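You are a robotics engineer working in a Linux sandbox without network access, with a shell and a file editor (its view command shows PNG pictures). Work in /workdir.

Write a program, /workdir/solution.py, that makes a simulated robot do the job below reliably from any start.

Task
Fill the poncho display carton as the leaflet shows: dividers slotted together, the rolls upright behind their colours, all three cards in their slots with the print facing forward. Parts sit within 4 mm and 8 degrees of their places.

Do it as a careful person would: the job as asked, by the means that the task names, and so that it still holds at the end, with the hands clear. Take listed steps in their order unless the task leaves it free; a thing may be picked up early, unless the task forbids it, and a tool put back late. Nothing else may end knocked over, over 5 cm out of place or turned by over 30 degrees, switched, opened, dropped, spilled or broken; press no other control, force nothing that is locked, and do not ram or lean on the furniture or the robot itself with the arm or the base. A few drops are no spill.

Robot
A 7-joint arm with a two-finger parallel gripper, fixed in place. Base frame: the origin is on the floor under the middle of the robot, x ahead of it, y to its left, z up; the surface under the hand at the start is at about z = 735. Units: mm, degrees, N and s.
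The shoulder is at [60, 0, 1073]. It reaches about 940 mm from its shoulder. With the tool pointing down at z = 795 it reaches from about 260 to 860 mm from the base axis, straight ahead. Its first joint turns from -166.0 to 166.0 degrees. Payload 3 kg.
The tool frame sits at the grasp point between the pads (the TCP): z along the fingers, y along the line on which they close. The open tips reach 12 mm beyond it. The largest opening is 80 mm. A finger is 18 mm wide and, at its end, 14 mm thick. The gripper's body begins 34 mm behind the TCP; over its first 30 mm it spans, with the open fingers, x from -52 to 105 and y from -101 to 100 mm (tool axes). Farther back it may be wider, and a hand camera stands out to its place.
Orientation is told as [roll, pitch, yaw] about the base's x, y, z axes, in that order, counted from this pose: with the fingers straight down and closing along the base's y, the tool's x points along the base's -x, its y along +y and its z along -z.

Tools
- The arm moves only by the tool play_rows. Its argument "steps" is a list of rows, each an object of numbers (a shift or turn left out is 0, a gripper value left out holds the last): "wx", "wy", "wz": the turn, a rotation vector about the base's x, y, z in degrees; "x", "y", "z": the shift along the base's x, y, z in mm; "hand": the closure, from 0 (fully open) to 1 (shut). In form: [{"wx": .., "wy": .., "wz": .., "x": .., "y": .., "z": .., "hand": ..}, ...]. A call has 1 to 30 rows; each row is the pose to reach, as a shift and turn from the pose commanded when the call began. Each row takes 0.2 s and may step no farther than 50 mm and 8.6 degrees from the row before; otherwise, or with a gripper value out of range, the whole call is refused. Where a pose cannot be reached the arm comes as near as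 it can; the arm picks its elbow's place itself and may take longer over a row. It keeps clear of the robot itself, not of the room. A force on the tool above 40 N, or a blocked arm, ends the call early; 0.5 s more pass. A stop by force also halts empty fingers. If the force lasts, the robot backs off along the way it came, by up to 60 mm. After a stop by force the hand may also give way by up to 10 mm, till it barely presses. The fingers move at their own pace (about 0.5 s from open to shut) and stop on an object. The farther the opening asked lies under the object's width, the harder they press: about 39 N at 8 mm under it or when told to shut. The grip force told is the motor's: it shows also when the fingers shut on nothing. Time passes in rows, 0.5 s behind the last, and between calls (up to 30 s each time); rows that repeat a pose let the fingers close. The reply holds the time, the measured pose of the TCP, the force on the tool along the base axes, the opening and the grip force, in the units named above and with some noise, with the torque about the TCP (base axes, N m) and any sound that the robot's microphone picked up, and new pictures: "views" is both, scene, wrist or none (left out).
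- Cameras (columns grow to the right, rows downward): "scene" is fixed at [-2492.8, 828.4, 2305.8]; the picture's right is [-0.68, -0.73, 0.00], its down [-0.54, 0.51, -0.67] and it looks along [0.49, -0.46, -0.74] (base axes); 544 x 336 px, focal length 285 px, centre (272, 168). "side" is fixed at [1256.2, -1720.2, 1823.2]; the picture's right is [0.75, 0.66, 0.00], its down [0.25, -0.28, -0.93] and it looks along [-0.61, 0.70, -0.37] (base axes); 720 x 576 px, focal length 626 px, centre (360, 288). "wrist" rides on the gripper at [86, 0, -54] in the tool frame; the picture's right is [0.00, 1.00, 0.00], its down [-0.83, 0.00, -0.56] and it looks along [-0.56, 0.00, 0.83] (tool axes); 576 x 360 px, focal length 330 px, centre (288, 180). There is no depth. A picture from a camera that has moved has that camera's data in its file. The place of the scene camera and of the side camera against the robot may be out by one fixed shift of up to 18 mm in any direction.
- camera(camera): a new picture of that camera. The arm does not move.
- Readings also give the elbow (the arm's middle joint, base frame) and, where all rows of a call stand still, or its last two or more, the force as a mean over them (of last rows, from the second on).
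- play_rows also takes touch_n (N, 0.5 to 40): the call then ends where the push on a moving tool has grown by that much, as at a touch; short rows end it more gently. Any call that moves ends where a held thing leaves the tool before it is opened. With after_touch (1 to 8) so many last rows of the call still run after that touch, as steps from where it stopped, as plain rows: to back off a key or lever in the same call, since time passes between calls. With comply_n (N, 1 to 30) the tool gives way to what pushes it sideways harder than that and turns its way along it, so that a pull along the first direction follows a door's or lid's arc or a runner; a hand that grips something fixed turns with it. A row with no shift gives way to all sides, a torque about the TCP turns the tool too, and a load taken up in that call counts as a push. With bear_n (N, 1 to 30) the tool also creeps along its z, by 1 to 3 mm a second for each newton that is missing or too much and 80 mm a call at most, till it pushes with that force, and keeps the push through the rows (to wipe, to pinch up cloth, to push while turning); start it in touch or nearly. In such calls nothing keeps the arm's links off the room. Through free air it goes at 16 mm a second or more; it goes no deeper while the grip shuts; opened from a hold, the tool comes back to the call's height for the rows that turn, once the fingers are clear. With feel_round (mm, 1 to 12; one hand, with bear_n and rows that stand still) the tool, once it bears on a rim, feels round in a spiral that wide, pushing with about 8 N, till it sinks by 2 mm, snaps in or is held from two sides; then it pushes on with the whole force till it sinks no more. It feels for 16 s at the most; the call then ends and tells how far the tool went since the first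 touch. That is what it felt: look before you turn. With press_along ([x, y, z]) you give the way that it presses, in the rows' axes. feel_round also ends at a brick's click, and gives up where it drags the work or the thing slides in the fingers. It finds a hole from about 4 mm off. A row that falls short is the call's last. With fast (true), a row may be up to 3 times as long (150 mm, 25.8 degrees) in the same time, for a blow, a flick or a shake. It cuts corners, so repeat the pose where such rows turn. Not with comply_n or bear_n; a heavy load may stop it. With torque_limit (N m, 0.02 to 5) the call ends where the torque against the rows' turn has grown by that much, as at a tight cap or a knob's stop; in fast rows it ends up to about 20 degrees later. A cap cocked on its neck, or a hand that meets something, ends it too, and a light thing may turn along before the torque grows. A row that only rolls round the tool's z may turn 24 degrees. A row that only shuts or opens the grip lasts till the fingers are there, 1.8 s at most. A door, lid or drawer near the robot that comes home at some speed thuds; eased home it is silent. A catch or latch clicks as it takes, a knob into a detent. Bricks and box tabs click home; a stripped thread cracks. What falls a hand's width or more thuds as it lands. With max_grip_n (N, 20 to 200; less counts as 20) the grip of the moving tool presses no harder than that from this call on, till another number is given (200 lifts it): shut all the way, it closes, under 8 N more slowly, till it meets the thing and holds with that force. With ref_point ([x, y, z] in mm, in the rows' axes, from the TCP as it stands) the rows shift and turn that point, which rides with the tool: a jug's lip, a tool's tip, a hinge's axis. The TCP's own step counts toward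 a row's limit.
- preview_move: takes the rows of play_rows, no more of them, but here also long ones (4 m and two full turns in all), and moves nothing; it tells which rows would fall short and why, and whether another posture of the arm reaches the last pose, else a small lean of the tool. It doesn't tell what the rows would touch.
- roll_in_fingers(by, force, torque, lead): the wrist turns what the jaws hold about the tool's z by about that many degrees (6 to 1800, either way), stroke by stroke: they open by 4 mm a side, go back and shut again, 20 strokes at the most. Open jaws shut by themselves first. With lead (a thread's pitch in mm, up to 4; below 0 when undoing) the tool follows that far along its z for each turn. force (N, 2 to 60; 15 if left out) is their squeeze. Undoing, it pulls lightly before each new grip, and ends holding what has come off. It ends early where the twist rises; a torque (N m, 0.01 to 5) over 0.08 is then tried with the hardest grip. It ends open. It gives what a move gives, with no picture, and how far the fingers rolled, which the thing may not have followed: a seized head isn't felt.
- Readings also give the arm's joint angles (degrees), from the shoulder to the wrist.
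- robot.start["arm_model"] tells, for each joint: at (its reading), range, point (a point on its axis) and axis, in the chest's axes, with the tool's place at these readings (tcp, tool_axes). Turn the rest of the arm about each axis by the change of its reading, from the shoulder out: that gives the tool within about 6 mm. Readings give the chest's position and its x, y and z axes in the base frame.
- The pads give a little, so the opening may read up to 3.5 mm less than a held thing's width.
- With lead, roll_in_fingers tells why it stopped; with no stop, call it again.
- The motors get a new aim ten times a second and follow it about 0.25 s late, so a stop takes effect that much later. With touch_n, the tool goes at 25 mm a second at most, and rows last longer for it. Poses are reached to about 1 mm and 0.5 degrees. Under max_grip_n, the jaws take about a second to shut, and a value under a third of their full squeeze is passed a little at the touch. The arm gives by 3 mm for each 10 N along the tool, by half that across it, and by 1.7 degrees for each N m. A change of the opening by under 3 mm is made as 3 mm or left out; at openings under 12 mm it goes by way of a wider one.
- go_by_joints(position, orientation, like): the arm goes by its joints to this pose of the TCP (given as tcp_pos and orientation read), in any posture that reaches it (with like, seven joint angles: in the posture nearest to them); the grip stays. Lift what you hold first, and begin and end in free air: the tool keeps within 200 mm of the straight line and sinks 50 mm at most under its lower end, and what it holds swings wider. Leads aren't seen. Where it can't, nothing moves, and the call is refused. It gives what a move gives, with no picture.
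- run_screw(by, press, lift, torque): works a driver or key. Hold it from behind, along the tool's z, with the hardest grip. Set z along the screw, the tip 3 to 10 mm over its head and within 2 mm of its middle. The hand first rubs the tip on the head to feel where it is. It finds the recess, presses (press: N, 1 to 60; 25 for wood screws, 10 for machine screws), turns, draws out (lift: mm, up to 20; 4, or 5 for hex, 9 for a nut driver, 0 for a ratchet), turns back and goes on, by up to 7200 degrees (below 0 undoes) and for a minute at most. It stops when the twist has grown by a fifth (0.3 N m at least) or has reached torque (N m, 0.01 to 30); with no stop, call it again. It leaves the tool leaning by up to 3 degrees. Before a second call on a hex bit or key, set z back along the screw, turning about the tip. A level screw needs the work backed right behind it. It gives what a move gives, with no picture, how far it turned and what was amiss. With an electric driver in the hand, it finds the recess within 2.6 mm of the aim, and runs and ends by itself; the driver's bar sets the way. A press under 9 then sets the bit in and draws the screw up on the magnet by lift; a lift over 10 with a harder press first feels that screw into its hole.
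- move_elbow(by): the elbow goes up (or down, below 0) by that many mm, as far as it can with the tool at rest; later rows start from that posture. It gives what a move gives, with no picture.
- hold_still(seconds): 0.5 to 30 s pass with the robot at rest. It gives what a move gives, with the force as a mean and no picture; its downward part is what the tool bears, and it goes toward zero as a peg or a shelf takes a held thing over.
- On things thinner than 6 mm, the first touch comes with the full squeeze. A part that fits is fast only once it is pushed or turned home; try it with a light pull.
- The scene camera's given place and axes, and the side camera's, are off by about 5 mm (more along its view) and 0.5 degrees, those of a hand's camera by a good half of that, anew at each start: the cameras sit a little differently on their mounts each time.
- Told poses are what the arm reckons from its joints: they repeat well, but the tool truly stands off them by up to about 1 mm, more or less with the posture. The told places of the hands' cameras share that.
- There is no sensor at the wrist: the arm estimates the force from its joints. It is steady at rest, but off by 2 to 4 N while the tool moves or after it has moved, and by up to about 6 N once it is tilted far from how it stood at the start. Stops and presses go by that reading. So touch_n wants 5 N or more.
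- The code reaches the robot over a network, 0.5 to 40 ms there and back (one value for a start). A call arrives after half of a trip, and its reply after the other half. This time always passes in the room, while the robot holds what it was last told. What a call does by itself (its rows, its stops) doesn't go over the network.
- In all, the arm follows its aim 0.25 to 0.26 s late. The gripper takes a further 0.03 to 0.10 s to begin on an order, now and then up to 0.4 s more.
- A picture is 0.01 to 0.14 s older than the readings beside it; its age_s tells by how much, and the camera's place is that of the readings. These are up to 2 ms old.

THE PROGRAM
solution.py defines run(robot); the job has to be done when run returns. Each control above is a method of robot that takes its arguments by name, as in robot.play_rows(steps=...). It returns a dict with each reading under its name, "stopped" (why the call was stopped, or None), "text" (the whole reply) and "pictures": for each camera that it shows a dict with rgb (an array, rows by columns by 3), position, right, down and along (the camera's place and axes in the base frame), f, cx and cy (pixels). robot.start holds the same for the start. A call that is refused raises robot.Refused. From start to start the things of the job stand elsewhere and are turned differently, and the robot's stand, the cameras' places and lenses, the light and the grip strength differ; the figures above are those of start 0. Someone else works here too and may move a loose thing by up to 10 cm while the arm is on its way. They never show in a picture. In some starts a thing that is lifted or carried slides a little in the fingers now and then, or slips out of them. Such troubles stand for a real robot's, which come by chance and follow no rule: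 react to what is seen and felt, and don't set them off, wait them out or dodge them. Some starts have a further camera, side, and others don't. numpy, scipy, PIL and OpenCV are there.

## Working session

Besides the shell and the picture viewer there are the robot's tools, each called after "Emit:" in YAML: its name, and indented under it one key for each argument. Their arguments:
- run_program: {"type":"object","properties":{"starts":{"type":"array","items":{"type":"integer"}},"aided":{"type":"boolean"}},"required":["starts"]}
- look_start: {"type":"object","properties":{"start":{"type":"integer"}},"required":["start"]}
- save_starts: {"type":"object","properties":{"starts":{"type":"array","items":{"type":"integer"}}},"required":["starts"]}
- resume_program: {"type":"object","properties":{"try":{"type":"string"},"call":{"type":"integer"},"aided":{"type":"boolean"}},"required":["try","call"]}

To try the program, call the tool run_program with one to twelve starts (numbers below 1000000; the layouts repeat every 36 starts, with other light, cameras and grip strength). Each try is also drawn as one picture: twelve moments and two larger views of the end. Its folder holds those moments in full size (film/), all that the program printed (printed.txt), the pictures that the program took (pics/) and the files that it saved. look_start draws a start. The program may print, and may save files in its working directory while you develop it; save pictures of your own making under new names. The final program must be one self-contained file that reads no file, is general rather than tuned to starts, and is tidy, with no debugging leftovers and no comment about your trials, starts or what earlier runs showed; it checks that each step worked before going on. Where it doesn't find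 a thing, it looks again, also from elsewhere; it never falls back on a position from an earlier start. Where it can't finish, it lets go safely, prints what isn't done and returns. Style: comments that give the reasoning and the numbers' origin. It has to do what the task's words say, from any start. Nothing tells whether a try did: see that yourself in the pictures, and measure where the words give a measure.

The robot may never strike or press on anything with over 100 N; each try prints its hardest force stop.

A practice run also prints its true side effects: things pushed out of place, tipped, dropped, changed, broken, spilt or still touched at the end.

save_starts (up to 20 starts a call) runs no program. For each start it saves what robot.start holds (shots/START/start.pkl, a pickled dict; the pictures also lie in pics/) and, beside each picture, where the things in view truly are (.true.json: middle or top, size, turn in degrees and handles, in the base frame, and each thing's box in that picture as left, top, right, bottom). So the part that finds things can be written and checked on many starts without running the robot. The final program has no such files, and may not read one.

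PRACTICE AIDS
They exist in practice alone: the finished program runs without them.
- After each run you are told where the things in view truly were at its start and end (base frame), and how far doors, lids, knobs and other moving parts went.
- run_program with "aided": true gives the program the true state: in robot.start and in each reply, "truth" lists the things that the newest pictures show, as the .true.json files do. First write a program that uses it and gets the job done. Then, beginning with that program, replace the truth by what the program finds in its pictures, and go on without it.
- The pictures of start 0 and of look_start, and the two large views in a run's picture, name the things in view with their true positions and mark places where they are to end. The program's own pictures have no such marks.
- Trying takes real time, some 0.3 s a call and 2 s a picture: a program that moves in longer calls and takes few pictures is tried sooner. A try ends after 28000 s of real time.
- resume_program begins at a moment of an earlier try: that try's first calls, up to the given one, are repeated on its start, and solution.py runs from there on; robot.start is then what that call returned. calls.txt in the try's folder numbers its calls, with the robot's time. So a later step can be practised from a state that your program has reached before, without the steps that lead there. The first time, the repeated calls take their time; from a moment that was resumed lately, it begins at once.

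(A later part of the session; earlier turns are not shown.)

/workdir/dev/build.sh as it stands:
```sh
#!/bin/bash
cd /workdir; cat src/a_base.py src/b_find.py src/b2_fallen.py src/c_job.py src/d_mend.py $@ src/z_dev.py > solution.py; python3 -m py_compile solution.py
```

```bash
cd /workdir; sed -n 300,549p src/c_job.py
```

```text
            return np.nanmedian(tint_of(view.colours(apply(self.mat @ sheet.stand, face))), 0)

        board = np.median([tint(sheet) for sheet in DIVIDERS], 0)
        self.tints.update({sheet.name: tint(sheet) if 'card' in sheet.name else board for sheet in DIVIDERS + CARDS})

    # ------------------------------------------------------------ dividers and cards

    def see_sheet(self, sheet, foot, reach):
        """Where along the frame's y the sheet stands upright; None if it does not."""
        self.arm.set_jaws(80)
        for distance, pitch in ((260, 0), (300, 12)):
            view = self.look_at(foot, (0, 0, sheet.height), 0, distance, pitch)
            grid = shift_grid(3 + sheet.height / 15, reach, 0.4)
            shift, clarity = peak(grid, outline_score(view, foot, sheet, grid, 1.0))
            log('sheet', sheet.name.replace(' ', '_'), shift, clarity)
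            if clarity > 0.28:
                return foot @ pose(0, shift[1])
        return None

    def plan_grip(self, sheet, foot):
        """The grip nearest to the middle and to upright that reaches both the stand and the slot."""
        seat, obstacles = self.carton @ sheet.seat, self.obstacles()
        leans = (-3.5,) if sheet is DIVIDERS[-1] else (0.0, -2.5)
        options = [(tilt + shift / 3 - lean - depth / 2 + (side < 0), tilt, shift, lean, depth, side)
                   for tilt in range(0, 48, 3) for shift in range(0, sheet.length // 2 - 12, 6)
                   for lean in leans for depth in sheet.depths for side in (90, -90)]
        for _, tilt, shift, lean, depth, side in sorted(options):
            grip = pose(0, -shift, sheet.height - depth, rx=tilt) @ pose(rz=side) @ DOWN
            leaning = foot @ pose(ry=lean)
            tools = leaning @ grip, raised(seat @ grip, 24)
            if (all(reachable(raised(tool, up)) for tool in tools for up in (0, 25))
                    and all(room_for(tool, 3, obstacles) > 2 for tool in tools)
                    and room_for(grip, 20, edge_of(sheet, sheet.height)) > 3):
                log('grip', sheet.name, tilt, side, lean, shift, depth)
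                return grip, leaning, side
        raise Trouble(f'the {sheet.name} is out of reach')

    def take_sheet(self, sheet, foot):
        arm = self.arm
        grip, foot, side = self.plan_grip(sheet, foot)
        tool = foot @ grip
        arm.set_jaws(18 + sheet.height / 5 if 'card' in sheet.name else 22)
        aside = pose(*(foot[:3, 0] * (-15 if sheet is DIVIDERS[-1] else 0)))
        above = tool @ pose(z=-46)
        self.go(within_reach(aside @ tool @ pose(z=-70)))
        self.move(aside @ above, above, tool, touch_n=8)
        if not arm.grasp(THICKNESS, 40):
            raise Trouble(f'the fingers missed the {sheet.name}')
        arm.look()  # dev
        shift, turn = difference(grip, inverse(foot) @ arm.tool)
        grip = pose(0, *(grip[1:3, 3] + shift[1:]), rx=turn[0]) @ pose(*-grip[:3, 3]) @ grip
        self.travel = TRAVEL + sheet.height / 3
        self.put_back = partial(self.put_in_stand, sheet, grip)
        self.move(foot @ pose(z=16) @ inverse(foot) @ tool, step=6)
        self.move(within_reach(aside @ foot @ pose(z=40) @ inverse(foot) @ tool), step=15)
        return grip, side

    def settle(self, standing):
        """Lower the held sheet onto its foot; gives how far over the pose the hand then stands.

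        A sheet that hangs askew is turned square in the fingers by this, but its corner sticks and
        stops each push after a few degrees. So the push is renewed until the hand sinks no more.
        """
        arm = self.arm
        self.go(raised(standing, 45))
        for _ in range(10):
            level = arm.tool[2, 3]
            arm.move(raised(standing, (arm.tool - standing)[2, 3] + 3), raised(standing, -12), step=3, touch_n=12)
            log('levelled', (arm.tool - standing)[2, 3])
            if arm.tool[2, 3] > level - 1:
                break
        return (arm.tool - standing)[2, 3]

    def level_on_mat(self, sheet, grip):
        """Stand the held sheet on the mat, which squares it up in the fingers and shows how far it has slid."""
        grip = raised(grip, self.settle(self.free_spot(edge_of(sheet, 0), grip, 3, sheet) @ grip))
        self.put_back = partial(self.put_in_stand, sheet, grip)
        return grip

    def enter_slot(self, sheet, grip, across, aside):
        """One attempt to lower the sheet into its slot; gives how far the hand stopped over its seat."""
        arm, seat = self.arm, self.carton @ sheet.seat
        slot_depth, corner = RIM - sheet.seat[2, 3], pose(0, -sheet.tab / 2)
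        tip, inward = np.degrees(min(14 / sheet.tab, 0.12)), min(3.0, sheet.tab / 50)

        def at(height, along, tip=0.0):
            return (seat @ pose(across, aside + along, slot_depth) @ corner @ pose(rx=tip) @ inverse(corner)
                    @ pose(z=height) @ grip)

        seated, obstacles = at(-slot_depth, -0.7), self.obstacles()
        lowest = next((up for up in range(-6, 24) if room_for(raised(seated, up), 14, obstacles) > 2), 24)
        deepest = lowest - slot_depth
        self.go(at(60, inward, tip))
        self.move(at(35, inward, tip))
        arm.look()  # dev
        entered = arm.move(at(-4, inward, tip), at(-4, -1.5, tip), at(max(-16, deepest), -1.0, tip),
                           at(max(-22, deepest), -0.7), step=3, touch_n=8)
        if entered and deepest < -22:
            arm.move(raised(seated, lowest), step=4, touch_n=9)
        short = (arm.tool - seated)[2, 3]
        log('seated', sheet.name.replace(' ', '_'), across, lowest, entered, short, apply(inverse(seat) @ arm.tool @ inverse(grip), (0, 0, 0)))
        arm.look()  # dev
        if entered and short < max(lowest + 3, 12):
            return short
        log('MISSED')
        self.move(raised(arm.aim, slot_depth + 30 - short), step=8)
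        return None

    def insert_sheet(self, sheet, grip, side):
        for across, aside in ((0, 0), (0, 0), (-0.6, -1.5), (0.6, 1.5), (0, -2.5), (-1.2, 0), (1.2, 0), (0, 2.5),
                              (-0.6, 1.5), (0.6, -1.5), (-1.8, 0), (1.8, 0)):
            self.check_carton(wrap(side + heading(sheet.seat), 45))
            short = self.enter_slot(sheet, grip, across, aside)
            if short is not None:
                return short
            grip = self.level_on_mat(sheet, grip)
        raise Trouble(f'the {sheet.name} does not go into its slot')

    def press_home(self, sheet):
        """Press on the sheet's top with the fingertips; gives how high it stands over its seat."""
        arm, top = self.arm, self.carton @ sheet.seat @ pose(z=sheet.height + 12)
        touching = top @ (pose(7, rz=90) if 'short' in sheet.name else pose()) @ DOWN
        arm.set_jaws(0, 20)
        self.go(within_reach(raised(touching, 32)))
        arm.move(raised(touching, 32), raised(touching, -6), step=3, touch_n=7)
        high = (arm.tool - touching)[2, 3]
        log('pressed', high)
        self.move(within_reach(raised(touching, 35)))
        return high

    def fit_sheet(self, sheet, foot):
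        for _ in range(3):
            high = self.insert_sheet(sheet, *self.take_sheet(sheet, foot))
            self.let_go(14)
            if abs(high) > 1.5:
                high = self.press_home(sheet)
            if abs(high) < 3.0:
                return
            log('NOT HOME')
            foot = raised(self.carton @ sheet.seat, high)
        raise Trouble(f'the {sheet.name} does not go home')

    # ------------------------------------------------------------ rolls

    def survey_rolls(self):
        """Find the rolls that stand on the mat. Two pictures must agree, or a cap at another height could mislead."""
        self.arm.set_jaws(80)
        missing = sum(cell.name not in self.done for cell in CELLS)
        views, sightings = [], []
        for point, yaw, distance, pitch in (((-30, -270), 0, 350, 12), ((-30, -240), 90, 430, 25),
                                            ((-30, -60), 0, 430, 20), ((-30, 0), 90, 430, 25)):
            views.append(self.look_at(self.mat, (*point, ROLL_HEIGHT), yaw, distance, pitch))
            sightings += find_rolls(views[-1], self.mat @ pose(-20, -130), 260, 380)
            self.rolls = []
            for roll in sightings:
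                u, v, _ = apply(inverse(self.carton), roll.place)
                known = any(np.linalg.norm(roll.place - other.place) < 30 for other in self.rolls)
                if not known and (abs(u) > 90 or abs(v) > 115) and sum(roll_shows(view, roll) for view in views) > 1:
                    self.rolls.append(roll)
                    self.tints.setdefault(roll.colour, roll.tint)
            log('rolls', len(self.rolls), 'filled', 12 - missing) if len(views) > 1 else 0
            if len(self.rolls) >= missing:
                return

    def rolls_in_carton(self):
        """The rolls that are seen upright in cells, by the cells' names."""
        self.arm.set_jaws(80)
        seen = {}
        for yaw, distance, pitch in ((90, 330, 25), (0, 380, 25)):
            view = self.look_at(self.carton, (0, 0, RIM), yaw, distance, pitch)
            self.follow_carton(view, self.carton)
            seen.update({cell.name: roll for roll in find_rolls(view, self.carton @ pose(z=4), 70, 95) for cell in CELLS
                         if np.linalg.norm(roll.place - apply(self.carton, cell.place)) < 10})
            log('cells', len(seen))
            if len(seen) == len(CELLS):
                break
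        return seen

    def roll_grip(self, roll):
        """The most upright grip for a roll that is within reach and leaves the hand room."""
        obstacles = self.obstacles(but=roll)
        for lean in sorted(range(-36, 37, 4), key=abs):
            options = []
            for yaw in range(-135, 225, 15):
                tool = (pose(*roll.place, rz=heading(self.mat) + yaw)
                        @ pose(z=ROLL_GRIP + min(abs(lean) / 3, 5), ry=lean) @ DOWN)
                if reachable(tool) and reachable(raised(tool, 30)):
                    room = room_for(tool, 60, obstacles)
                    if room > 2:
                        options.append((min(room, 8) - abs(yaw - 45) / 90, yaw, tool))
            if options:
                return max(options)[2], lean
        return None, None

    def take_roll(self, colour):
        """Pick up a roll of that colour; gives how far the hand had to lean for it."""
        arm = self.arm
        options = [(roll, *self.roll_grip(roll)) for roll in self.rolls if roll.colour == colour]
        options = [option for option in options if option[1] is not None]
        if not options:
            raise Trouble(f'no {colour} roll stands within reach')
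        roll, tool, lean = min(options, key=lambda option: (abs(option[2]), np.linalg.norm(option[0].place)))
        arm.set_jaws(60)
        self.go(within_reach(tool @ pose(z=-85)))
        view = arm.look()
        near = [seen.place for seen in find_rolls(view, pose(*roll.place), 8, 8) if seen.colour == colour]
        place = near[0] if near else roll.place
        if np.linalg.norm(place - roll.place) > 4 or not (near or roll_shows(view, roll)):
            raise Trouble(f'the {colour} roll has been moved')
        log('roll', colour, lean, place - roll.place)
        tool = pose(*(place - roll.place)) @ tool
        self.move(tool @ pose(z=-42))
        self.move(tool, touch_n=8)
        if not arm.grasp(2 * ROLL_RADIUS, 25):
            raise Trouble(f'the fingers missed the {colour} roll')
        self.rolls = [other for other in self.rolls if other is not roll]
        self.put_back = partial(self.set_roll_down, inverse(pose(*place, rz=heading(self.mat))) @ tool)
        self.move(raised(tool, 30), step=15)
        return lean

    def set_roll_down(self, grip, rest=np.eye(4)):
        """Put the held roll on a free spot of the mat; `rest` is its foot frame against that spot."""
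        resting = self.free_spot(apply(rest, ROLL_OUTLINE), rest @ grip, 60) @ rest @ grip
        self.go(raised(resting, 35))
        self.arm.move(raised(resting, -12), step=4, touch_n=9)
        log('set down', (self.arm.tool - resting)[2, 3])
        self.let_go(60)

    def fit_roll(self, cell):
        arm = self.arm
        for _ in range(3):
            if not self.take_roll(cell.colour):
                break
            self.put_back()
            self.survey_rolls()
        else:
            raise Trouble(f'the {cell.name} cannot be taken from above')
        for _ in range(3):
            self.check_carton(45)
            seated = self.carton @ pose(*cell.place, rz=45) @ pose(z=ROLL_GRIP) @ DOWN
            self.move(raised(seated, 125), raised(seated, 78))
            arm.look()  # dev
            touched = not arm.move(raised(seated, -5), touch_n=9, step=6)
            short = (arm.tool - seated)[2, 3]
            log('placed', cell.colour, touched, short)
            if short < 20:
                return self.let_go(54)
            log('MISSED')
        raise Trouble(f'the {cell.name} does not go into its cell')
```

```bash
cd /workdir; cat src/d_mend.py; cat src/z_dev.py
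```

```text
    # ------------------------------------------------------------ after a mishap

    def views_round(self, place):
        """Pictures of a place on the mat's plan from all sides that the arm reaches."""
        self.arm.set_jaws(80)
        views, target = [], apply(self.mat, (*place, 20))
        for yaw, pitch in ((-80, 0), (0, 0), (0, 30), (90, 0), (180, 0)):
            tools = [self.at_travel_height(looking_at(target, heading(self.mat) + yaw + turn, 380, pitch))
                     for turn in (0, -20, 20, -40, 40)]
            tool = next(filter(reachable, tools), None)
            if tool is not None:
                self.go(tool)
                views.append(self.arm.look())
        return views

    def search(self, score, way, size, gaps, earlier=None):
        """The best guess at a thing that lies near a way (two points on the mat's plan), and its score."""
        def at_rest(guesses, gap):
            seen = inverse(self.mat) @ guesses
            u, v, z = (seen[:, :3, 3] - (seen[:, :3, 1:3] * np.sign(seen[:, 2:3, 1:3])) @ size / 2).T
            borne = ((np.abs(seen[:, 2, 0]) > 0.9) | ((z < 16 + gap) & (u > TABLE_FRONT))
                     | ((np.abs(u) < 100) & (np.abs(v) < 125)))
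            u, v, z = seen[:, :3, 3].T
            propped = (z < 30 + gap) | ((u > -175) & (np.abs(v) < 385))
            return score(guesses, gap) * (borne & propped & (TABLE_FRONT < u) & (u < 175))

        places = np.linspace(*way, 250000) + self.rng.normal(0, 60, (250000, 2))
        guesses = self.mat @ scatter(self.rng, places, *size)
        if earlier is not None:
            guesses[::50] = vary(self.rng, np.tile(earlier, (5000, 1, 1)), np.linspace(0, 15, 5000))
        guess, clarity = climb(self.rng, at_rest, guesses, gaps)
        log('FOUND', *(inverse(self.mat) @ guess)[:3, [3, 1, 0]].T, clarity)
        return guess, clarity

    def on_plan(self, frame):
        return (inverse(self.mat) @ frame)[:2, 3]

    def find_fallen_sheet(self, sheet, expected):
        """The foot frame of a sheet, sought where it is expected, then all along its way to the carton."""
        tints = [self.tints[sheet.name] * k for k in (1, 1.2)] + [self.tints['ONE SIZE card']] * ('card' in sheet.name)
        panels = np.array([apply(foot, np.array([(0, -1, 0), (0, 1, 0), (0, 1, 2), (0, -1, 2)]) * (0, length, height) / 2)
                           for foot, length, height in self.panels(sheet)])
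        ways = [(sheet.stand[:2, 3], (-40, 0)), ((-100, 275), (60, 275)), ((-40, 0), (-40, 0)), ((-40, 350), (-40, -350))]
        views, guess, centre = [], None, (0, 0, sheet.height / 2)
        if expected is not None:
            guess = expected @ pose(*centre)
            ways.insert(0, (self.on_plan(guess),) * 2)
        for way in ways:
            place = np.mean(way, 0)
            for _ in range(2):
                views = views[-10:] + self.views_round(place)
                guess, clarity = self.search(sheet_score(views, sheet, tints, panels), way, (sheet.length, sheet.height),
                                             (10, 7, 5, 4, 3, 2.2, 1.6, 1.2), guess)
                place, looked_at = self.on_plan(guess), place
                if clarity > 0.6 and np.linalg.norm(place - looked_at) < 70:
                    break
            foreseen = expected is not None and np.linalg.norm(guess[:3, 3] - apply(expected, centre)) < 50
            if clarity > (0.48 if foreseen else 0.52 if 'card' in sheet.name else 0.56):
                foot = right_way_round(views, sheet, guess)
                ground = apply(self.mat, shift_grid(-BOARD_FRONT, BOARD_SIDE, 10).reshape(-1, 3))
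                sunk = heights_over(sheet, foot, np.vstack([ground, self.clutter(sheet)])).max(initial=0.0)
                return raised(foot, min(sunk, 2) * (abs(foot[2, 0]) > 0.8))
        raise Stuck(f'the {sheet.name} was not found')

    def untried(self, tool):
        return all(np.linalg.norm((tool - other)[:3, 3]) > 8 or tool[:3, 2] @ other[:3, 2] < 0.95 for other in self.tried)

    def rescue_grips(self, sheet, foot, clutter, least_bite):
        """The grips on a fallen sheet's rim with which it can go into its stand: cost, grip, way to stand."""
        face, stand = face_of(sheet), self.mat @ spare_stand(sheet)
        ways = [way for way in ways_to_stand(sheet) if way[0] < regrips_left(sheet, inverse(stand) @ foot)]
        for (side, length), depth in product(sides_of(sheet), (12, 5, -2)):
            for along, angle, turn in product(np.linspace(8 - length / 2, length / 2 - 8, length // 16 + 1),
                                              range(-60, 61, 15), (90, -90)):
                grip = side @ pose(0, along, -depth, rx=angle) @ pose(rz=turn) @ DOWN
                if (foot @ grip)[2, 2] > 0.4 or bite(sheet, grip) < least_bite or room_for(grip, 20, face) < 5:
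                    continue
                for regrips, standing in ways:
                    tool = stand @ standing @ grip
                    if tool[2, 2] < -0.2 and self.room(tool, 14, clutter) > 3 and self.approachable(tool):
                        yield 40 * regrips + 20 * tool[2, 2] + abs(grip[1, 3]) / 10 + abs(angle) / 4 - 120 * bite(sheet, grip), grip, standing
                        break

    def plan_rescue(self, sheet, foot, least_bite):
        """The stages that pick a fallen sheet up, the grip, and how it goes into its stand."""
        face, clutter = face_of(sheet), self.clutter(sheet)
        in_stand = regrips_left(sheet, inverse(self.mat @ spare_stand(sheet)) @ foot) < 3
        options = [(cost + wedge + opening / 5, wedge, opening, grip, standing)
                   for cost, grip, standing in self.rescue_grips(sheet, foot, clutter, least_bite)
                   for wedge, opening in SCOOPS if not (wedge and in_stand)]
        for cost, wedge, opening, grip, standing in sorted(options, key=first):
            entry = next(scoop(foot, grip, face, wedge, opening))[0]
            if (self.untried(entry) and all(self.room(tool, opening, clutter) > 2 for tool in (entry, entry @ pose(z=-30)))
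                    and room_for(entry, opening, apply(foot, face)) > 3):
                stages = list(scoop(foot, grip, face, wedge, opening))
                if (all(self.room(tool, width, clutter) > 1 for tool, width, _ in stages)
                        and self.approachable(entry @ pose(z=-40)) and self.approachable(stages[-1][0])):
                    log('RESCUE', cost, wedge, opening, grip[:3, 3], 100 * bite(sheet, grip), grip[:3, 2], standing[:3, 2], entry[:3, 2] @ self.mat[:3, :3])
                    return stages, grip, standing
        return None

    def slides(self, sheet, foot, limit, distances):
        """The ways in which a fingertip can slide a lying sheet with its middle staying behind a limit.

        Gives what each gains, the fingertip's frames before and after, and the new foot frame.
        """
        face, clutter = apply(foot, face_of(sheet)), self.clutter(sheet)
        upstanding = clutter[clutter[:, 2] > self.mat[2, 3] + 2]
        spread = 0.4 * np.hypot(sheet.length, sheet.height)

        def clashes(frame):
            return np.sum(np.abs(heights_over(sheet, frame, upstanding) - 10) < 6)

        def worth(motion):
            u, v, _ = apply(inverse(self.mat) @ motion, face).T
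            return u.mean(), u.mean() / 2 - u.min() - 0.1 * abs(v.mean() - LANE)

        for direction, part, distance in product(range(0, 360, 15), (0, -0.4, 0.4, -0.8, 0.8), distances):
            along = pose(*face.mean(0), rz=heading(self.mat) + direction)
            seen = apply(inverse(along), face)
            aside = np.abs(seen[:, 1] - part * np.abs(seen[:, 1]).max())
            if aside.min() > 3:
                continue
            x, y, z = min(seen[aside <= 3], key=first)
            slant = x - seen[aside < 16, 0].min()
            turn = np.degrees(-y * distance / (spread ** 2 + x ** 2 + y ** 2))
            motion = along @ pose(x + distance, y, rz=turn) @ pose(-x, -y) @ inverse(along)
            u, gain = np.subtract(worth(motion), (0, worth(np.eye(4))[1]))
            if slant < 13 and gain > 2 and u - 0.15 * distance > limit and clashes(motion @ foot) <= clashes(foot):
                yield (gain * (1 - slant / 40), along @ pose(x - slant - 5, y, z),
                       along @ pose(x - slant / 2 + distance, y, z), motion @ foot)

    def plan_push(self, slides, surface, clutter):
        """The tool's poses before and after the best of some slides, and the thing's foot frame after it."""
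        options = [(gain * ease, start @ hand, end @ hand, after) for (gain, start, end, after), (ease, hand)
                   in product(slides, pushing_hands())]
        for gain, start, end, after in sorted(options, key=first, reverse=True):
            path = start, end, between(start, end, 0.5)
            lowest = None
            for up in np.arange(0.0, -7.1, -0.5):
                if not all(self.room(raised(tool, up), 0, clutter) > 0.3 for tool in path):
                    break
                lowest = up
            if (lowest is not None and room_for(raised(start, lowest), 0, surface) > 3 and self.approachable(start)
                    and self.untried(raised(start, lowest))):
                log('PUSH', gain, lowest, *(inverse(self.mat) @ start)[:3, [3, 2, 1]].T, (end - start)[:3, 3] @ self.mat[:3, :3],
                    self.on_plan(after), after[:3, 1] @ self.mat[:3, :3])
                return raised(start, lowest), raised(end, lowest), after
        return None

    def push(self, slides, surface, clutter):
        """Push a lying thing a short way; gives the foot frame where it is then expected, or None if it can't."""
        arm, plan = self.arm, self.plan_push(slides, surface, clutter)
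        if plan is None:
            return None
        start, end, after = plan
        self.tried.append(start)
        arm.set_jaws(0, 20)
        self.go(raised(start, 25))
        self.move(raised(start, 6), step=8, touch_n=10)
        touched = not arm.move(raised(start, -3), step=1.5, touch_n=6)
        up = max((arm.tool - start)[2, 3] + 1.0, -1.0) if touched else 0.0
        log('PUSHING', touched, (arm.tool - start)[2, 3])
        self.move(raised(start, up))
        if not arm.move(raised(end, up), step=4, touch_n=7):
            arm.move(raised(arm.aim, 1.5), raised(end, up + 1.5), step=4, touch_n=6)
        log('PUSHED', (arm.tool - end)[:3, 3] @ self.mat[:3, :3])
        arm.look()  # dev
        self.move(pose(*(-4 * unit((end - start)[:3, 3]))) @ arm.aim, raised(arm.aim, 40), step=12)
        return after

    def push_sheet(self, sheet, foot, limit, distances):
        return self.push(self.slides(sheet, foot, limit, distances), apply(foot, face_of(sheet)), self.clutter(sheet))

    def pick_up(self, stages):
        arm = self.arm
        entry, opening, _ = stages[0]
        self.tried.append(entry)
        arm.set_jaws(opening)
        self.go(within_reach(raised(entry @ pose(z=-40), 30)))
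        if arm.move(entry @ pose(z=-40), touch_n=10):
            arm.move(entry, step=4, touch_n=8)
        log('ENTRY', difference(entry, arm.tool)[0])
        arm.look()  # dev
        if (np.linalg.norm((arm.tool - entry)[:3, 3]) < 4
                and all(arm.move(tool, opening=width * (not pinch), max_grip_n=20, touch_n=20) for tool, width, pinch in stages[1:])
                and arm.grasp(THICKNESS, 40)):
            self.tried = []
            return True
        log('SCOOP MISSED')
        arm.look()  # dev
        arm.set_jaws(max(arm.opening + 6, 16))
        self.move(arm.aim @ pose(z=-30), step=8)
        return False

    def feel_for_gap(self, across, tall):
        """Slide the held sheet over a rail until it sinks. A tall one would only lean, so it is lifted for each step."""
        arm = self.arm
        for _ in range(20):
            level = arm.tool[2, 3]
            if tall:
                self.move(raised(arm.aim, 4))
            arm.bear_down(0.6 * across)
            if arm.tool[2, 3] < level - 2.5:
                return True
        return False

    def put_in_stand(self, sheet, grip):
        """Set the held sheet on the near rail of its stand and let it find the gap from there."""
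        arm, stand = self.arm, self.mat @ spare_stand(sheet)
        for beside in (-5, -8, -3):
            on_rail = stand @ pose(beside, z=RAIL) @ grip
            self.settle(on_rail)
            found = self.feel_for_gap(stand[:3, 0], grip[2, 3] > 50)
            arm.bear_down((0, 0))
            log('STAND', beside + (arm.tool - on_rail)[:3, 3] @ stand[:3, 0], RAIL + (arm.tool - on_rail)[2, 3])
            if found or (arm.tool - on_rail)[2, 3] < 3 - RAIL:
                break
        arm.set_jaws(14)
        self.move(arm.aim @ pose(z=-40), step=12)

    def rescue(self, sheet, foot, least_bite):
        """Bring a sheet toward its stand; gives the foot frame where it is then expected, or None if it can't."""
        plan = self.plan_rescue(sheet, foot, least_bite)
        if plan is None:
            return None
        stages, grip, standing = plan
        if not self.pick_up(stages):
            return foot
        face = apply(inverse(grip), face_of(sheet))
        hang = max(np.max(-face @ dipped(tool)[2, :3]) for tool in (self.arm.aim, standing @ grip))
        self.travel = max(TRAVEL, 165 + hang)
        self.put_back = partial(self.put_in_stand, sheet, standing @ grip)
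        self.move(raised(self.arm.aim, 40), step=8)
        self.arm.look()  # dev
        self.put_back()
        return self.mat @ spare_stand(sheet) @ standing

    def restand(self, sheet):
        """Find a sheet that is not where it should be, and bring it back into a stand; gives that stand."""
        expected, misses = None, 0
        for _ in range(24):
            self.travel = TRAVEL + 30
            self.check_carton(0)
            with suppress(Trouble):
                self.find_mat(self.mat)
            foot = self.find_fallen_sheet(sheet, expected)
            for stand in (sheet.stand, spare_stand(sheet)):
                if regrips_left(sheet, inverse(self.mat @ stand) @ foot) == 0:
                    return stand
            u, _, z = apply(inverse(self.mat) @ foot, (0, 0, sheet.height / 2))
            sure, doubtful = (partial(self.rescue, sheet, foot, least_bite) for least_bite in (0.8, 0.4))
            safe = partial(self.push_sheet, sheet, foot, FRONT_RAIL + 5 if z > 5 else BOARD_FRONT + 6, (50, 25, 12))
            risky = partial(self.push_sheet, sheet, foot, max(u - 24, TABLE_FRONT + 10), (25, 12))
            for remedy in ((safe, risky, sure, doubtful) if misses > 1 else (sure, safe, doubtful, risky) if z < 16
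                           else (sure, doubtful, safe, risky)):
                expected = remedy()
                if expected is not None:
                    misses = misses + 1 if expected is foot else 0
                    break
            else:
                raise Stuck(f'the {sheet.name} lies where the fingers can neither get under it nor push it')
        raise Stuck(f'the {sheet.name} could not be brought back into a stand')

    def find_fallen_roll(self, colour, views):
        """The foot frame of a roll that is not accounted for, sought round the rolls' place and then farther off."""
        for way, places in ((((-40, -400), (-40, 120)), [(-40, -280), (-40, -40)]),
                            (((-40, -480), (-40, 400)), [(-40, 200), (-80, -420)])):
            guess = None
            for _ in range(2):
                for place in places if guess is None else [tuple(self.on_plan(guess))]:
                    views[place] = views.get(place) or self.views_round(place)
                score = roll_score(sum(views.values(), []), self.tints[colour], self.roll_outlines())
                guess, clarity = self.search(score, way, (ROLL_HEIGHT, 2 * ROLL_RADIUS), (9, 7, 5, 4, 3, 2.2), guess)
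            if clarity > 0.2:
                return guess @ pose(rx=-90) @ pose(z=-ROLL_HEIGHT / 2)
        return None

    def take_stock(self):
        """Find out which rolls are in their cells, which stand on the mat and which have fallen."""
        in_cells, views = self.rolls_in_carton(), {}
        self.done += [name for name, roll in in_cells.items() if roll.colour in name and name not in self.done]
        self.survey_rolls()
        strays = [roll for name, roll in in_cells.items() if roll.colour not in name]
        self.fallen = [pose(*roll.place) for roll in strays]
        missing = (Counter(cell.colour for cell in CELLS if cell.name not in self.done)
                   - Counter(roll.colour for roll in self.rolls + strays))
        for colour in missing.elements():
            foot = self.find_fallen_roll(colour, views)
            if foot is not None:
                self.fallen.append(foot)
        self.fallen.sort(key=lambda foot: -apply(foot, (0, 0, ROLL_HEIGHT / 2))[2])

    def plan_raising(self, foot):
        """The tool's pose for taking a fallen roll, its opening, the grip and how to put the roll down.

        One that can't be stood up at once is laid on the mat first, unless it lies there already.
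        """
        clutter = self.clutter(foot)
        on_mat = apply(inverse(self.mat) @ foot, (0, 0, ROLL_HEIGHT / 2))[2] < ROLL_RADIUS + 5
        ways = [(lean, False) for lean in (0, 20, 35, 45, 55, 65, 75, 90)]
        ways += [(lean, True) for lean in (90, 70, 110, 50, 130, 145) if not on_mat]
        for (lean, lying), opening, height, way in product(ways, (62, 54), (ROLL_GRIP, 62, 48, 85, 30, 14), (-1, 1)):
            grip = pose(z=height, ry=way * lean) @ DOWN
            rest = pose(z=ROLL_RADIUS, ry=-90 * way) @ pose(z=-ROLL_HEIGHT / 2) if lying else np.eye(4)
            tools = [tool for tool in foot @ pose(rz=np.arange(0, 360, 10)) @ grip
                     if abs(tool[2, 1]) < 0.4 and tool[2, 2] < -0.5 and self.approachable(tool)]
            rooms = [self.room(tool, opening, clutter) for tool in tools]
            options = [(min(room, 10) - 10 * abs(tool[2, 1]), tool) for room, tool in zip(rooms, tools) if room > 2]
            if (options and room_for(grip, 50, ROLL_OUTLINE) > 1
                    and apply(rest, hand_corners(grip, 60))[:, 2].min() > 7):
                with suppress(Trouble):
                    self.free_spot(apply(rest, ROLL_OUTLINE), rest @ grip, 60, foot)
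                    tool = max(options, key=first)[1]
                    log('RAISE', lean, height, lying, opening, tool[:3, 2] @ self.mat[:3, :3])
                    return tool, opening, grip, rest
        return None

    def raise_roll(self, foot):
        """Pick a fallen roll up and put it on the mat; False if it is hemmed in."""
        arm, plan = self.arm, self.plan_raising(foot)
        if plan is None:
            return False
        tool, opening, grip, rest = plan
        arm.set_jaws(opening)
        self.go(raised(tool, 60))
        arm.look()  # dev
        arm.move(tool, step=6, touch_n=8)
        log('REACHED', difference(tool, arm.tool)[0])
        if not arm.grasp(2 * ROLL_RADIUS, 25):
            raise Trouble('the fingers missed a fallen roll')
        self.fallen = [other for other in self.fallen if other is not foot]
        self.travel, self.put_back = TRAVEL + 30, partial(self.set_roll_down, grip, rest)
        self.move(raised(arm.aim, 60), step=15)
        self.put_back()
        return True

    def nudges(self, foot):
        """The ways to push a lying roll into the open, lengthwise or across, in the form that `slides` gives."""
        clutter, outline = self.clutter(foot), apply(foot, ROLL_OUTLINE)
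        low, tall = (cKDTree(clutter[clutter[:, 2] > self.mat[2, 3] + height, :2]) for height in (5, 40))
        middle = apply(foot, (0, 0, ROLL_HEIGHT / 2))
        for turn, distance in product((0, 90, 180, 270), (25, 50, 80, 120)):
            along = pose(*middle, rz=heading(foot @ pose(ry=-90)) + turn)
            shift = distance * along[:3, 0]
            u, v, _ = apply(inverse(self.mat), middle + shift)
            gain = min(tall.query((middle + shift)[:2])[0], 110) - tall.query(middle[:2])[0] - distance / 5
            free = min(low.query((outline + part * shift)[:, :2])[0].min() for part in (0.5, 0.75, 1.0))
            if gain > 5 and free > 2 and u > BOARD_FRONT + 35 and abs(v) < BOARD_SIDE - 60:
                for back, up in ((23, 0), (17, 20)) if turn % 180 else ((50, 0),):
                    yield gain, along @ pose(-back - 5, 0, up), along @ pose(distance - back, 0, up), pose(*shift) @ foot

    def nudge_roll(self, foot):
        return self.push(self.nudges(foot), apply(foot, ROLL_OUTLINE), self.clutter(foot)) is not None

    def ready_cells(self):
        """The empty cells that no fallen roll covers and for which a roll stands on the mat."""
        def covered(cell):
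            return any(np.linalg.norm((apply(foot, ROLL_OUTLINE) - apply(self.carton, cell.place))[:, :2], axis=1).min() < 32
                       for foot in self.fallen)

        return [cell for cell in CELLS if cell.name not in self.done and not covered(cell)
                and any(roll.colour == cell.colour for roll in self.rolls)]

    def tidy_rolls(self):
        """Stand the fallen rolls up. One that is hemmed in waits until the others are out of its way."""
        for _ in range(10):
            self.travel = TRAVEL + 30
            self.take_stock()
            if not (any(map(self.raise_roll, self.fallen)) or not self.ready_cells() and any(map(self.nudge_roll, self.fallen))):
                return

    # ------------------------------------------------------------ all of it

    def empty_hand(self):
        """Put back what is still held, or else set it down where it is, and draw the open hand away."""
        arm = self.arm
        with suppress(Trouble):
            if arm.held_width:
                self.put_back()
        with suppress(Trouble):
            if arm.held_width:
                arm.move(raised(arm.aim, -400), touch_n=8)
        arm.set_jaws(np.clip(arm.opening + 10, 22, 80))
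        arm.move(within_reach(arm.aim @ pose(z=-40)), step=12, touch_n=15)
        self.travel = TRAVEL

    def recover(self, trouble):
        log('TROUBLE', trouble)
        self.mishaps += 1
        if isinstance(trouble, Stuck) or self.mishaps > 12:
            raise trouble
        self.empty_hand()

    def fit_sheets(self, sheets):
        for sheet in sheets:
            in_doubt = False
            while sheet.name not in self.done:
                try:
                    stand = self.restand(sheet) if in_doubt else sheet.stand
                    foot = self.see_sheet(sheet, self.mat @ stand, 25)
                    if foot is None:
                        raise Trouble(f'the {sheet.name} is not in its stand')
                    self.fit_sheet(sheet, foot)
                    self.done.append(sheet.name)
                except Trouble as trouble:
                    self.recover(trouble)
                    in_doubt = in_doubt or not isinstance(trouble, Lost)

    def fit_rolls(self):
        in_doubt = False
        while any(cell.name not in self.done for cell in CELLS):
            try:
                if in_doubt or not self.ready_cells():
                    self.tidy_rolls()
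                    in_doubt = False
                    if not self.ready_cells() and any(cell.name not in self.done for cell in CELLS):
                        raise Stuck('a roll has fallen where it cannot be found or taken')
                else:
                    cell = self.ready_cells()[0]
                    self.fit_roll(cell)
                    self.done.append(cell.name)
            except Trouble as trouble:
                self.recover(trouble)
                in_doubt = True

    def do(self):
        self.calibrate()
        self.learn_tints(self.find_mat(self.carton))
        self.survey_rolls()
        self.fit_sheets(DIVIDERS)
        self.fit_rolls()
        self.fit_sheets(CARDS)
        filled = self.rolls_in_carton()
        cards = [card.name for card in CARDS
                 if self.see_sheet(card._replace(tab=card.length), self.carton @ card.seat, 4) is not None]
        log('FINAL', len(filled), len(cards))
        self.look_at(self.carton, (0, 0, RIM), 0, 330)


def run(robot):
    Job(robot).do()


# ======== development wrapper ========
import pickle, sys, traceback
np.set_printoptions(precision=2, suppress=True, linewidth=200)
_LOG, _PICS, _N = [], [], [0]
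def _fmt(a): return f'{a:.2f}' if isinstance(a, (float, np.floating)) else str(a)
def log(*a): _LOG.append('## ' + ' '.join(map(_fmt, a)))
class _Spy:
    def __init__(s, robot): s._r = robot; s.start = robot.start; s.Refused = robot.Refused
    def __getattr__(s, name):
        f = getattr(s._r, name)
        def call(**kw):
            r = f(**kw); _N[0] += 1
            who = '/'.join(fr.name for fr in traceback.extract_stack()[:-1] if fr.name not in ('run', 'do', '<module>', 'move') and fr.filename == __file__)[-60:]
            job = _JOB[0]; p = np.array(r.get('tcp_pos', [0, 0, 0]))
            if job is not None and job.carton is not None: p = apply(inverse(job.carton), p)
            k = {a: b for a, b in kw.items() if a not in ('steps', 'position', 'orientation', 'like', 'views')}
            line = f"{_N[0]} t={r.get('time_s')} {who} {k or ''} p={p} F={r.get('contact_force')} w={r.get('gripper_width')} g={r.get('grip_force')} q3={r.get('joint angles', [0]*7)[2]}"
            if r.get('stopped'): line += ' STOP: ' + (r['stopped'][:17] + ' touch' if 'as much as was asked' in r['stopped'] else r['stopped'][:200])
            for l in r.get('text', '').split('\n'):
                if 'sound' in l.lower() or 'heard' in l.lower(): line += ' | ' + l
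            if r.get('pictures', {}).get('wrist') is not None:
                q = r['pictures']['wrist']; line += f' PIC {len(_PICS)}'
                _PICS.append(dict(q, rgb=np.asarray(q['rgb'], np.uint8), name=who.replace('/look', '').split('/')[-1], who=who, call=_N[0], tool=pose(*r['tcp_pos'], *r['orientation']) @ DOWN,
                                  width=r['gripper_width'], mount=job.arm.mount, bench=job.carton, truth=r.get('truth')))
            _LOG.append(line)
            return r
        return call
_JOB = [None]
_init = Job.__init__
def _init2(self, robot): _init(self, robot); _JOB[0] = self
Job.__init__ = _init2
_run = run
def run(robot):
    try: _run(_Spy(robot))
    except Exception: log(traceback.format_exc()); print(traceback.format_exc()[-120:])
    finally:
        open('log.txt', 'w').write('\n'.join(_LOG) + '\n')
        for p in _PICS: p['rgb'] = cv2.imencode('.png', p['rgb'])[1]
        pickle.dump(_PICS, open('pics.pkl', 'wb'))
```

```bash
cd /workdir; cat dev/rollp.py; cat dev/ed.py; cat dev/x_drop.py dev/x_rec.py dev/x_b.py dev/x_a.py; ls runs | tail -5
```

```text
import sys,time; sys.path.insert(0,'dev')
from lib import *
exec(''.join(open('src/'+f).read() for f in ('a_base.py','b_find.py','b2_fallen.py','c_job.py','d_mend.py')))
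last=[None]
def log(*a): last[0]=a
cases=[(615,11,(13,-156,23),(1,0,0)),(615,11,(13,-139,23),(1,0,0)),(715,11,(13,-139,23),(-1,0,0)),(642,0,(-19,-76,81),(.85,-.1,-.5)),(642,9,(-18,-89,81),(1,.1,-.2)),(642,10,(135,68,23),(-.1,-1,0)),(667,3,(-53,-80,54),(0,0,1)),(667,10,(0,-27,54),(0,0,1)),(667,5,(0,-27,54),(0,0,-1)),
(567,11,(-115,0,23),(0,1,0)),(715,11,(-115,0,23),(0,1,0)),(567,11,(-140,-250,23),(1,0,0)),(567,11,(-140,-250,23),(-1,0,0)),(715,11,(100,-350,23),(-1,0,0)),(715,11,(100,-350,23),(1,0,0)),(715,11,(100,-350,23),(0,-1,0)),(715,11,(0,-170,23),(0,1,0)),(615,11,(0,-170,23),(0,-1,0)),(615,11,(-202,-200,12),(0,-1,0)),(615,11,(140,-250,23),(0,-1,0))]
for n,(r,k,c,z) in enumerate(cases):
    if len(sys.argv)>1 and str(n) not in sys.argv: continue
    M=pose(rz=45)@pose(r,0,746)
    J=Job.__new__(Job); J.mat=J.carton=M; J.travel=260; J.tried=[]; J.done=[o.name for o in DIVIDERS+[q for q in CELLS if np.hypot(q.place[0]-c[0],q.place[1]-c[1])>5][:k]]
    J.rolls=[Roll('red',apply(M,(-143+82*i,v,0)),0) for i in range(4) for v in (-190,-272,-354)][k+1:]
    z=unit(z); x=unit(np.cross(z,(.01,.02,1))); T=pose(*c); T[:3,:3]=np.c_[x,np.cross(z,x),z]; foot=M@T@pose(z=-50)
    out=[]; t=time.time()
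    for step in range(4):
        J.fallen=[foot]; out.append(apply(inverse(M)@foot,(0,0,50)).round())
        if J.plan_raising(foot): out+=last[0]; break
        p=J.plan_push(J.nudges(foot),apply(foot,ROLL_OUTLINE),J.clutter(foot))
        if p is None: out.append('STUCK'); break
        out.append('>%.0f,%.0f z%.0f>'%(*last[0][6][:2],last[0][3][2])); foot=p[2]
    print(n,r,z,*out,round(time.time()-t),flush=True)
def sub(f, a, b, n=1):
    s=open(f).read(); assert s.count(a)>=1, (f,a); open(f,'w').write(s.replace(a,b,n))
def between(f, a, b, new):
    s=open(f).read(); i=s.index(a); j=s.index(b,i+1) if b else len(s); open(f,'w').write(s[:i]+new+s[j:])
A,B,B2,C,D='src/a_base.py','src/b_find.py','src/b2_fallen.py','src/c_job.py','src/d_mend.py'


def drop(self, t, target_yaw):
    """Emulate a slip t seconds after the lift, on the real path."""
    arm = self.arm
    start = arm.aim
    high = self.at_travel_height(start)
    goal = looking_at(apply(self.carton, (0, 0, RIM)), heading(self.carton) + target_yaw, 300)
    if t < 2.3:
        a, b, f = start, raised(start, np.interp(t, (0.7, 1.3, 1.8), (-26, -24, 0))), 1.0
    elif t < 3.7:
        a, b, f = start, high, min(1.0, (t - 2.3) / 1.0)
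    else:
        self.move(high); a, b, f = high, goal, (t - 3.7) / 1.8
    shift, turn = difference(a, b)
    n = int(max(np.linalg.norm(shift) / 40, np.linalg.norm(turn) / 7)) + 1
    rows = []
    for i in range(1, int(f * n) + 3):
        T = between(a, b, min(1, i / n))
        rows.append(dict(zip(('x', 'y', 'z', 'wx', 'wy', 'wz'), np.concatenate(difference(arm.aim, T)).tolist())))
        if i > f * n + 1: rows[-1]['hand'] = 1 - (arm.held_width + 10) / 80
    arm.held_width = None
    arm.note(arm.robot.play_rows(steps=rows)); arm.aim = T
    log('DROP', t, apply(inverse(self.mat), between(a, b, f)[:3, 3]))
    return between(a, b, f)[:3, 3]


_take_sheet, _take_roll, _recover = Job.take_sheet, Job.take_roll, Job.recover
DROPS = {}


def take_sheet(self, sheet, foot):
    grip, side = _take_sheet(self, sheet, foot)
    if sheet.name in DROPS:
        log('DROPPING', sheet.name)
        drop(self, DROPS.pop(sheet.name), wrap(side + heading(sheet.seat), 45))
        raise Lost('forced drop')
    return grip, side


def take_roll(self, colour):
    lean = _take_roll(self, colour)
    t = DROPS[colour].pop() if DROPS.get(colour) else None
    if t:
        log('DROPPING', colour)
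        drop(self, t, 45)
        raise Lost('forced drop')
    return lean


def recover(self, trouble):
    if 'forced' in str(trouble): self.mishaps = 8
    _recover(self, trouble)


Job.take_sheet, Job.take_roll, Job.recover = take_sheet, take_roll, recover


def begin(self):
    self.calibrate(); self.learn_tints(self.find_mat(self.carton)); self.survey_rolls()
    log('MAT', list(map(float, self.mat.ravel())))
    return np.random.default_rng(int(self.arm.robot.start['pictures']['wrist']['rgb'].sum()))


def do(self):
    rng = begin(self)
    for colour in rng.choice(list(HUES), 3, replace=False): DROPS[str(colour)] = [rng.uniform(2.3, 4.7)] + [None] * rng.integers(3)
    DROPS[CARDS[rng.integers(3)].name] = rng.uniform(2.3, 4.7)
    self.fit_sheets(DIVIDERS); self.fit_rolls(); self.fit_sheets(CARDS)
    filled = self.rolls_in_carton()
    log('FINAL', len(filled))
    self.look_at(self.carton, (0, 0, RIM), 0, 330)
Job.do = do


def do(self):
    rng = begin(self)
    for k in rng.choice(5, 3, replace=False): DROPS[DIVIDERS[k].name] = rng.uniform(2.6, 4.7)
    self.fit_sheets(DIVIDERS)
Job.do = do
031_start141
031_start142
031_start143
031_start144
031_start145
```

```bash
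cd /workdir; dev/build.sh; time python3 dev/rollp.py
```

```text
0 615 [1. 0. 0.] [  13. -156.   23.] >-0,-85 z57> [  13. -236.   23.] RAISE 55 78.0 False 62 [-0.57 -0.02 -0.82] 1
1 615 [1. 0. 0.] [  13. -139.   23.] STUCK 1
2 715 [-1.  0.  0.] [  13. -139.   23.] STUCK 1
3 642 [ 0.86 -0.1  -0.5 ] [-19. -76.  81.] STUCK 12
4 642 [ 0.98  0.1  -0.2 ] [-18. -89.  81.] >12,-124 z114> [  -6. -208.   81.] RAISE 90 78.0 False 62 [-0.15 -0.38 -0.91] 2
5 642 [-0.1 -1.   0. ] [135.  68.  23.] STUCK 0
6 667 [0. 0. 1.] [-53. -80.  54.] RAISE 0 78.0 False 62 [ 0.  0. -1.] 0
7 667 [0. 0. 1.] [  0. -27.  54.] RAISE 0 85 False 62 [ 0.  0. -1.] 0
8 667 [ 0.  0. -1.] [  0. -27.  54.] STUCK 1
9 567 [0. 1. 0.] [-115.    0.   23.] STUCK 1
10 715 [0. 1. 0.] [-115.   -0.   23.] STUCK 1
11 567 [1. 0. 0.] [-140. -250.   23.] RAISE 45 78.0 False 62 [-0.71 -0.01 -0.71] 0
12 567 [-1.  0.  0.] [-140. -250.   23.] RAISE 65 78.0 False 62 [ 0.42 -0.02 -0.91] 0
13 715 [-1.  0.  0.] [ 100. -350.   23.] RAISE 65 78.0 False 62 [ 0.42 -0.02 -0.91] 0
14 715 [1. 0. 0.] [ 100. -350.   23.] STUCK 1
15 715 [ 0. -1.  0.] [ 100. -350.   23.] STUCK 1
16 715 [0. 1. 0.] [  -0. -170.   23.] STUCK 1
17 615 [ 0. -1.  0.] [   0. -170.   23.] RAISE 45 78.0 False 62 [-0.01  0.71 -0.71] 0
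18 615 [ 0. -1.  0.] [-202. -200.   12.] RAISE 45 78.0 False 62 [ 0.12  0.71 -0.7 ] 0
19 615 [ 0. -1.  0.] [ 140. -250.   23.] RAISE 65 78.0 False 62 [-0.01  0.42 -0.91] 0
real	0m23.501s
user	0m23.354s
sys	0m0.105s
```

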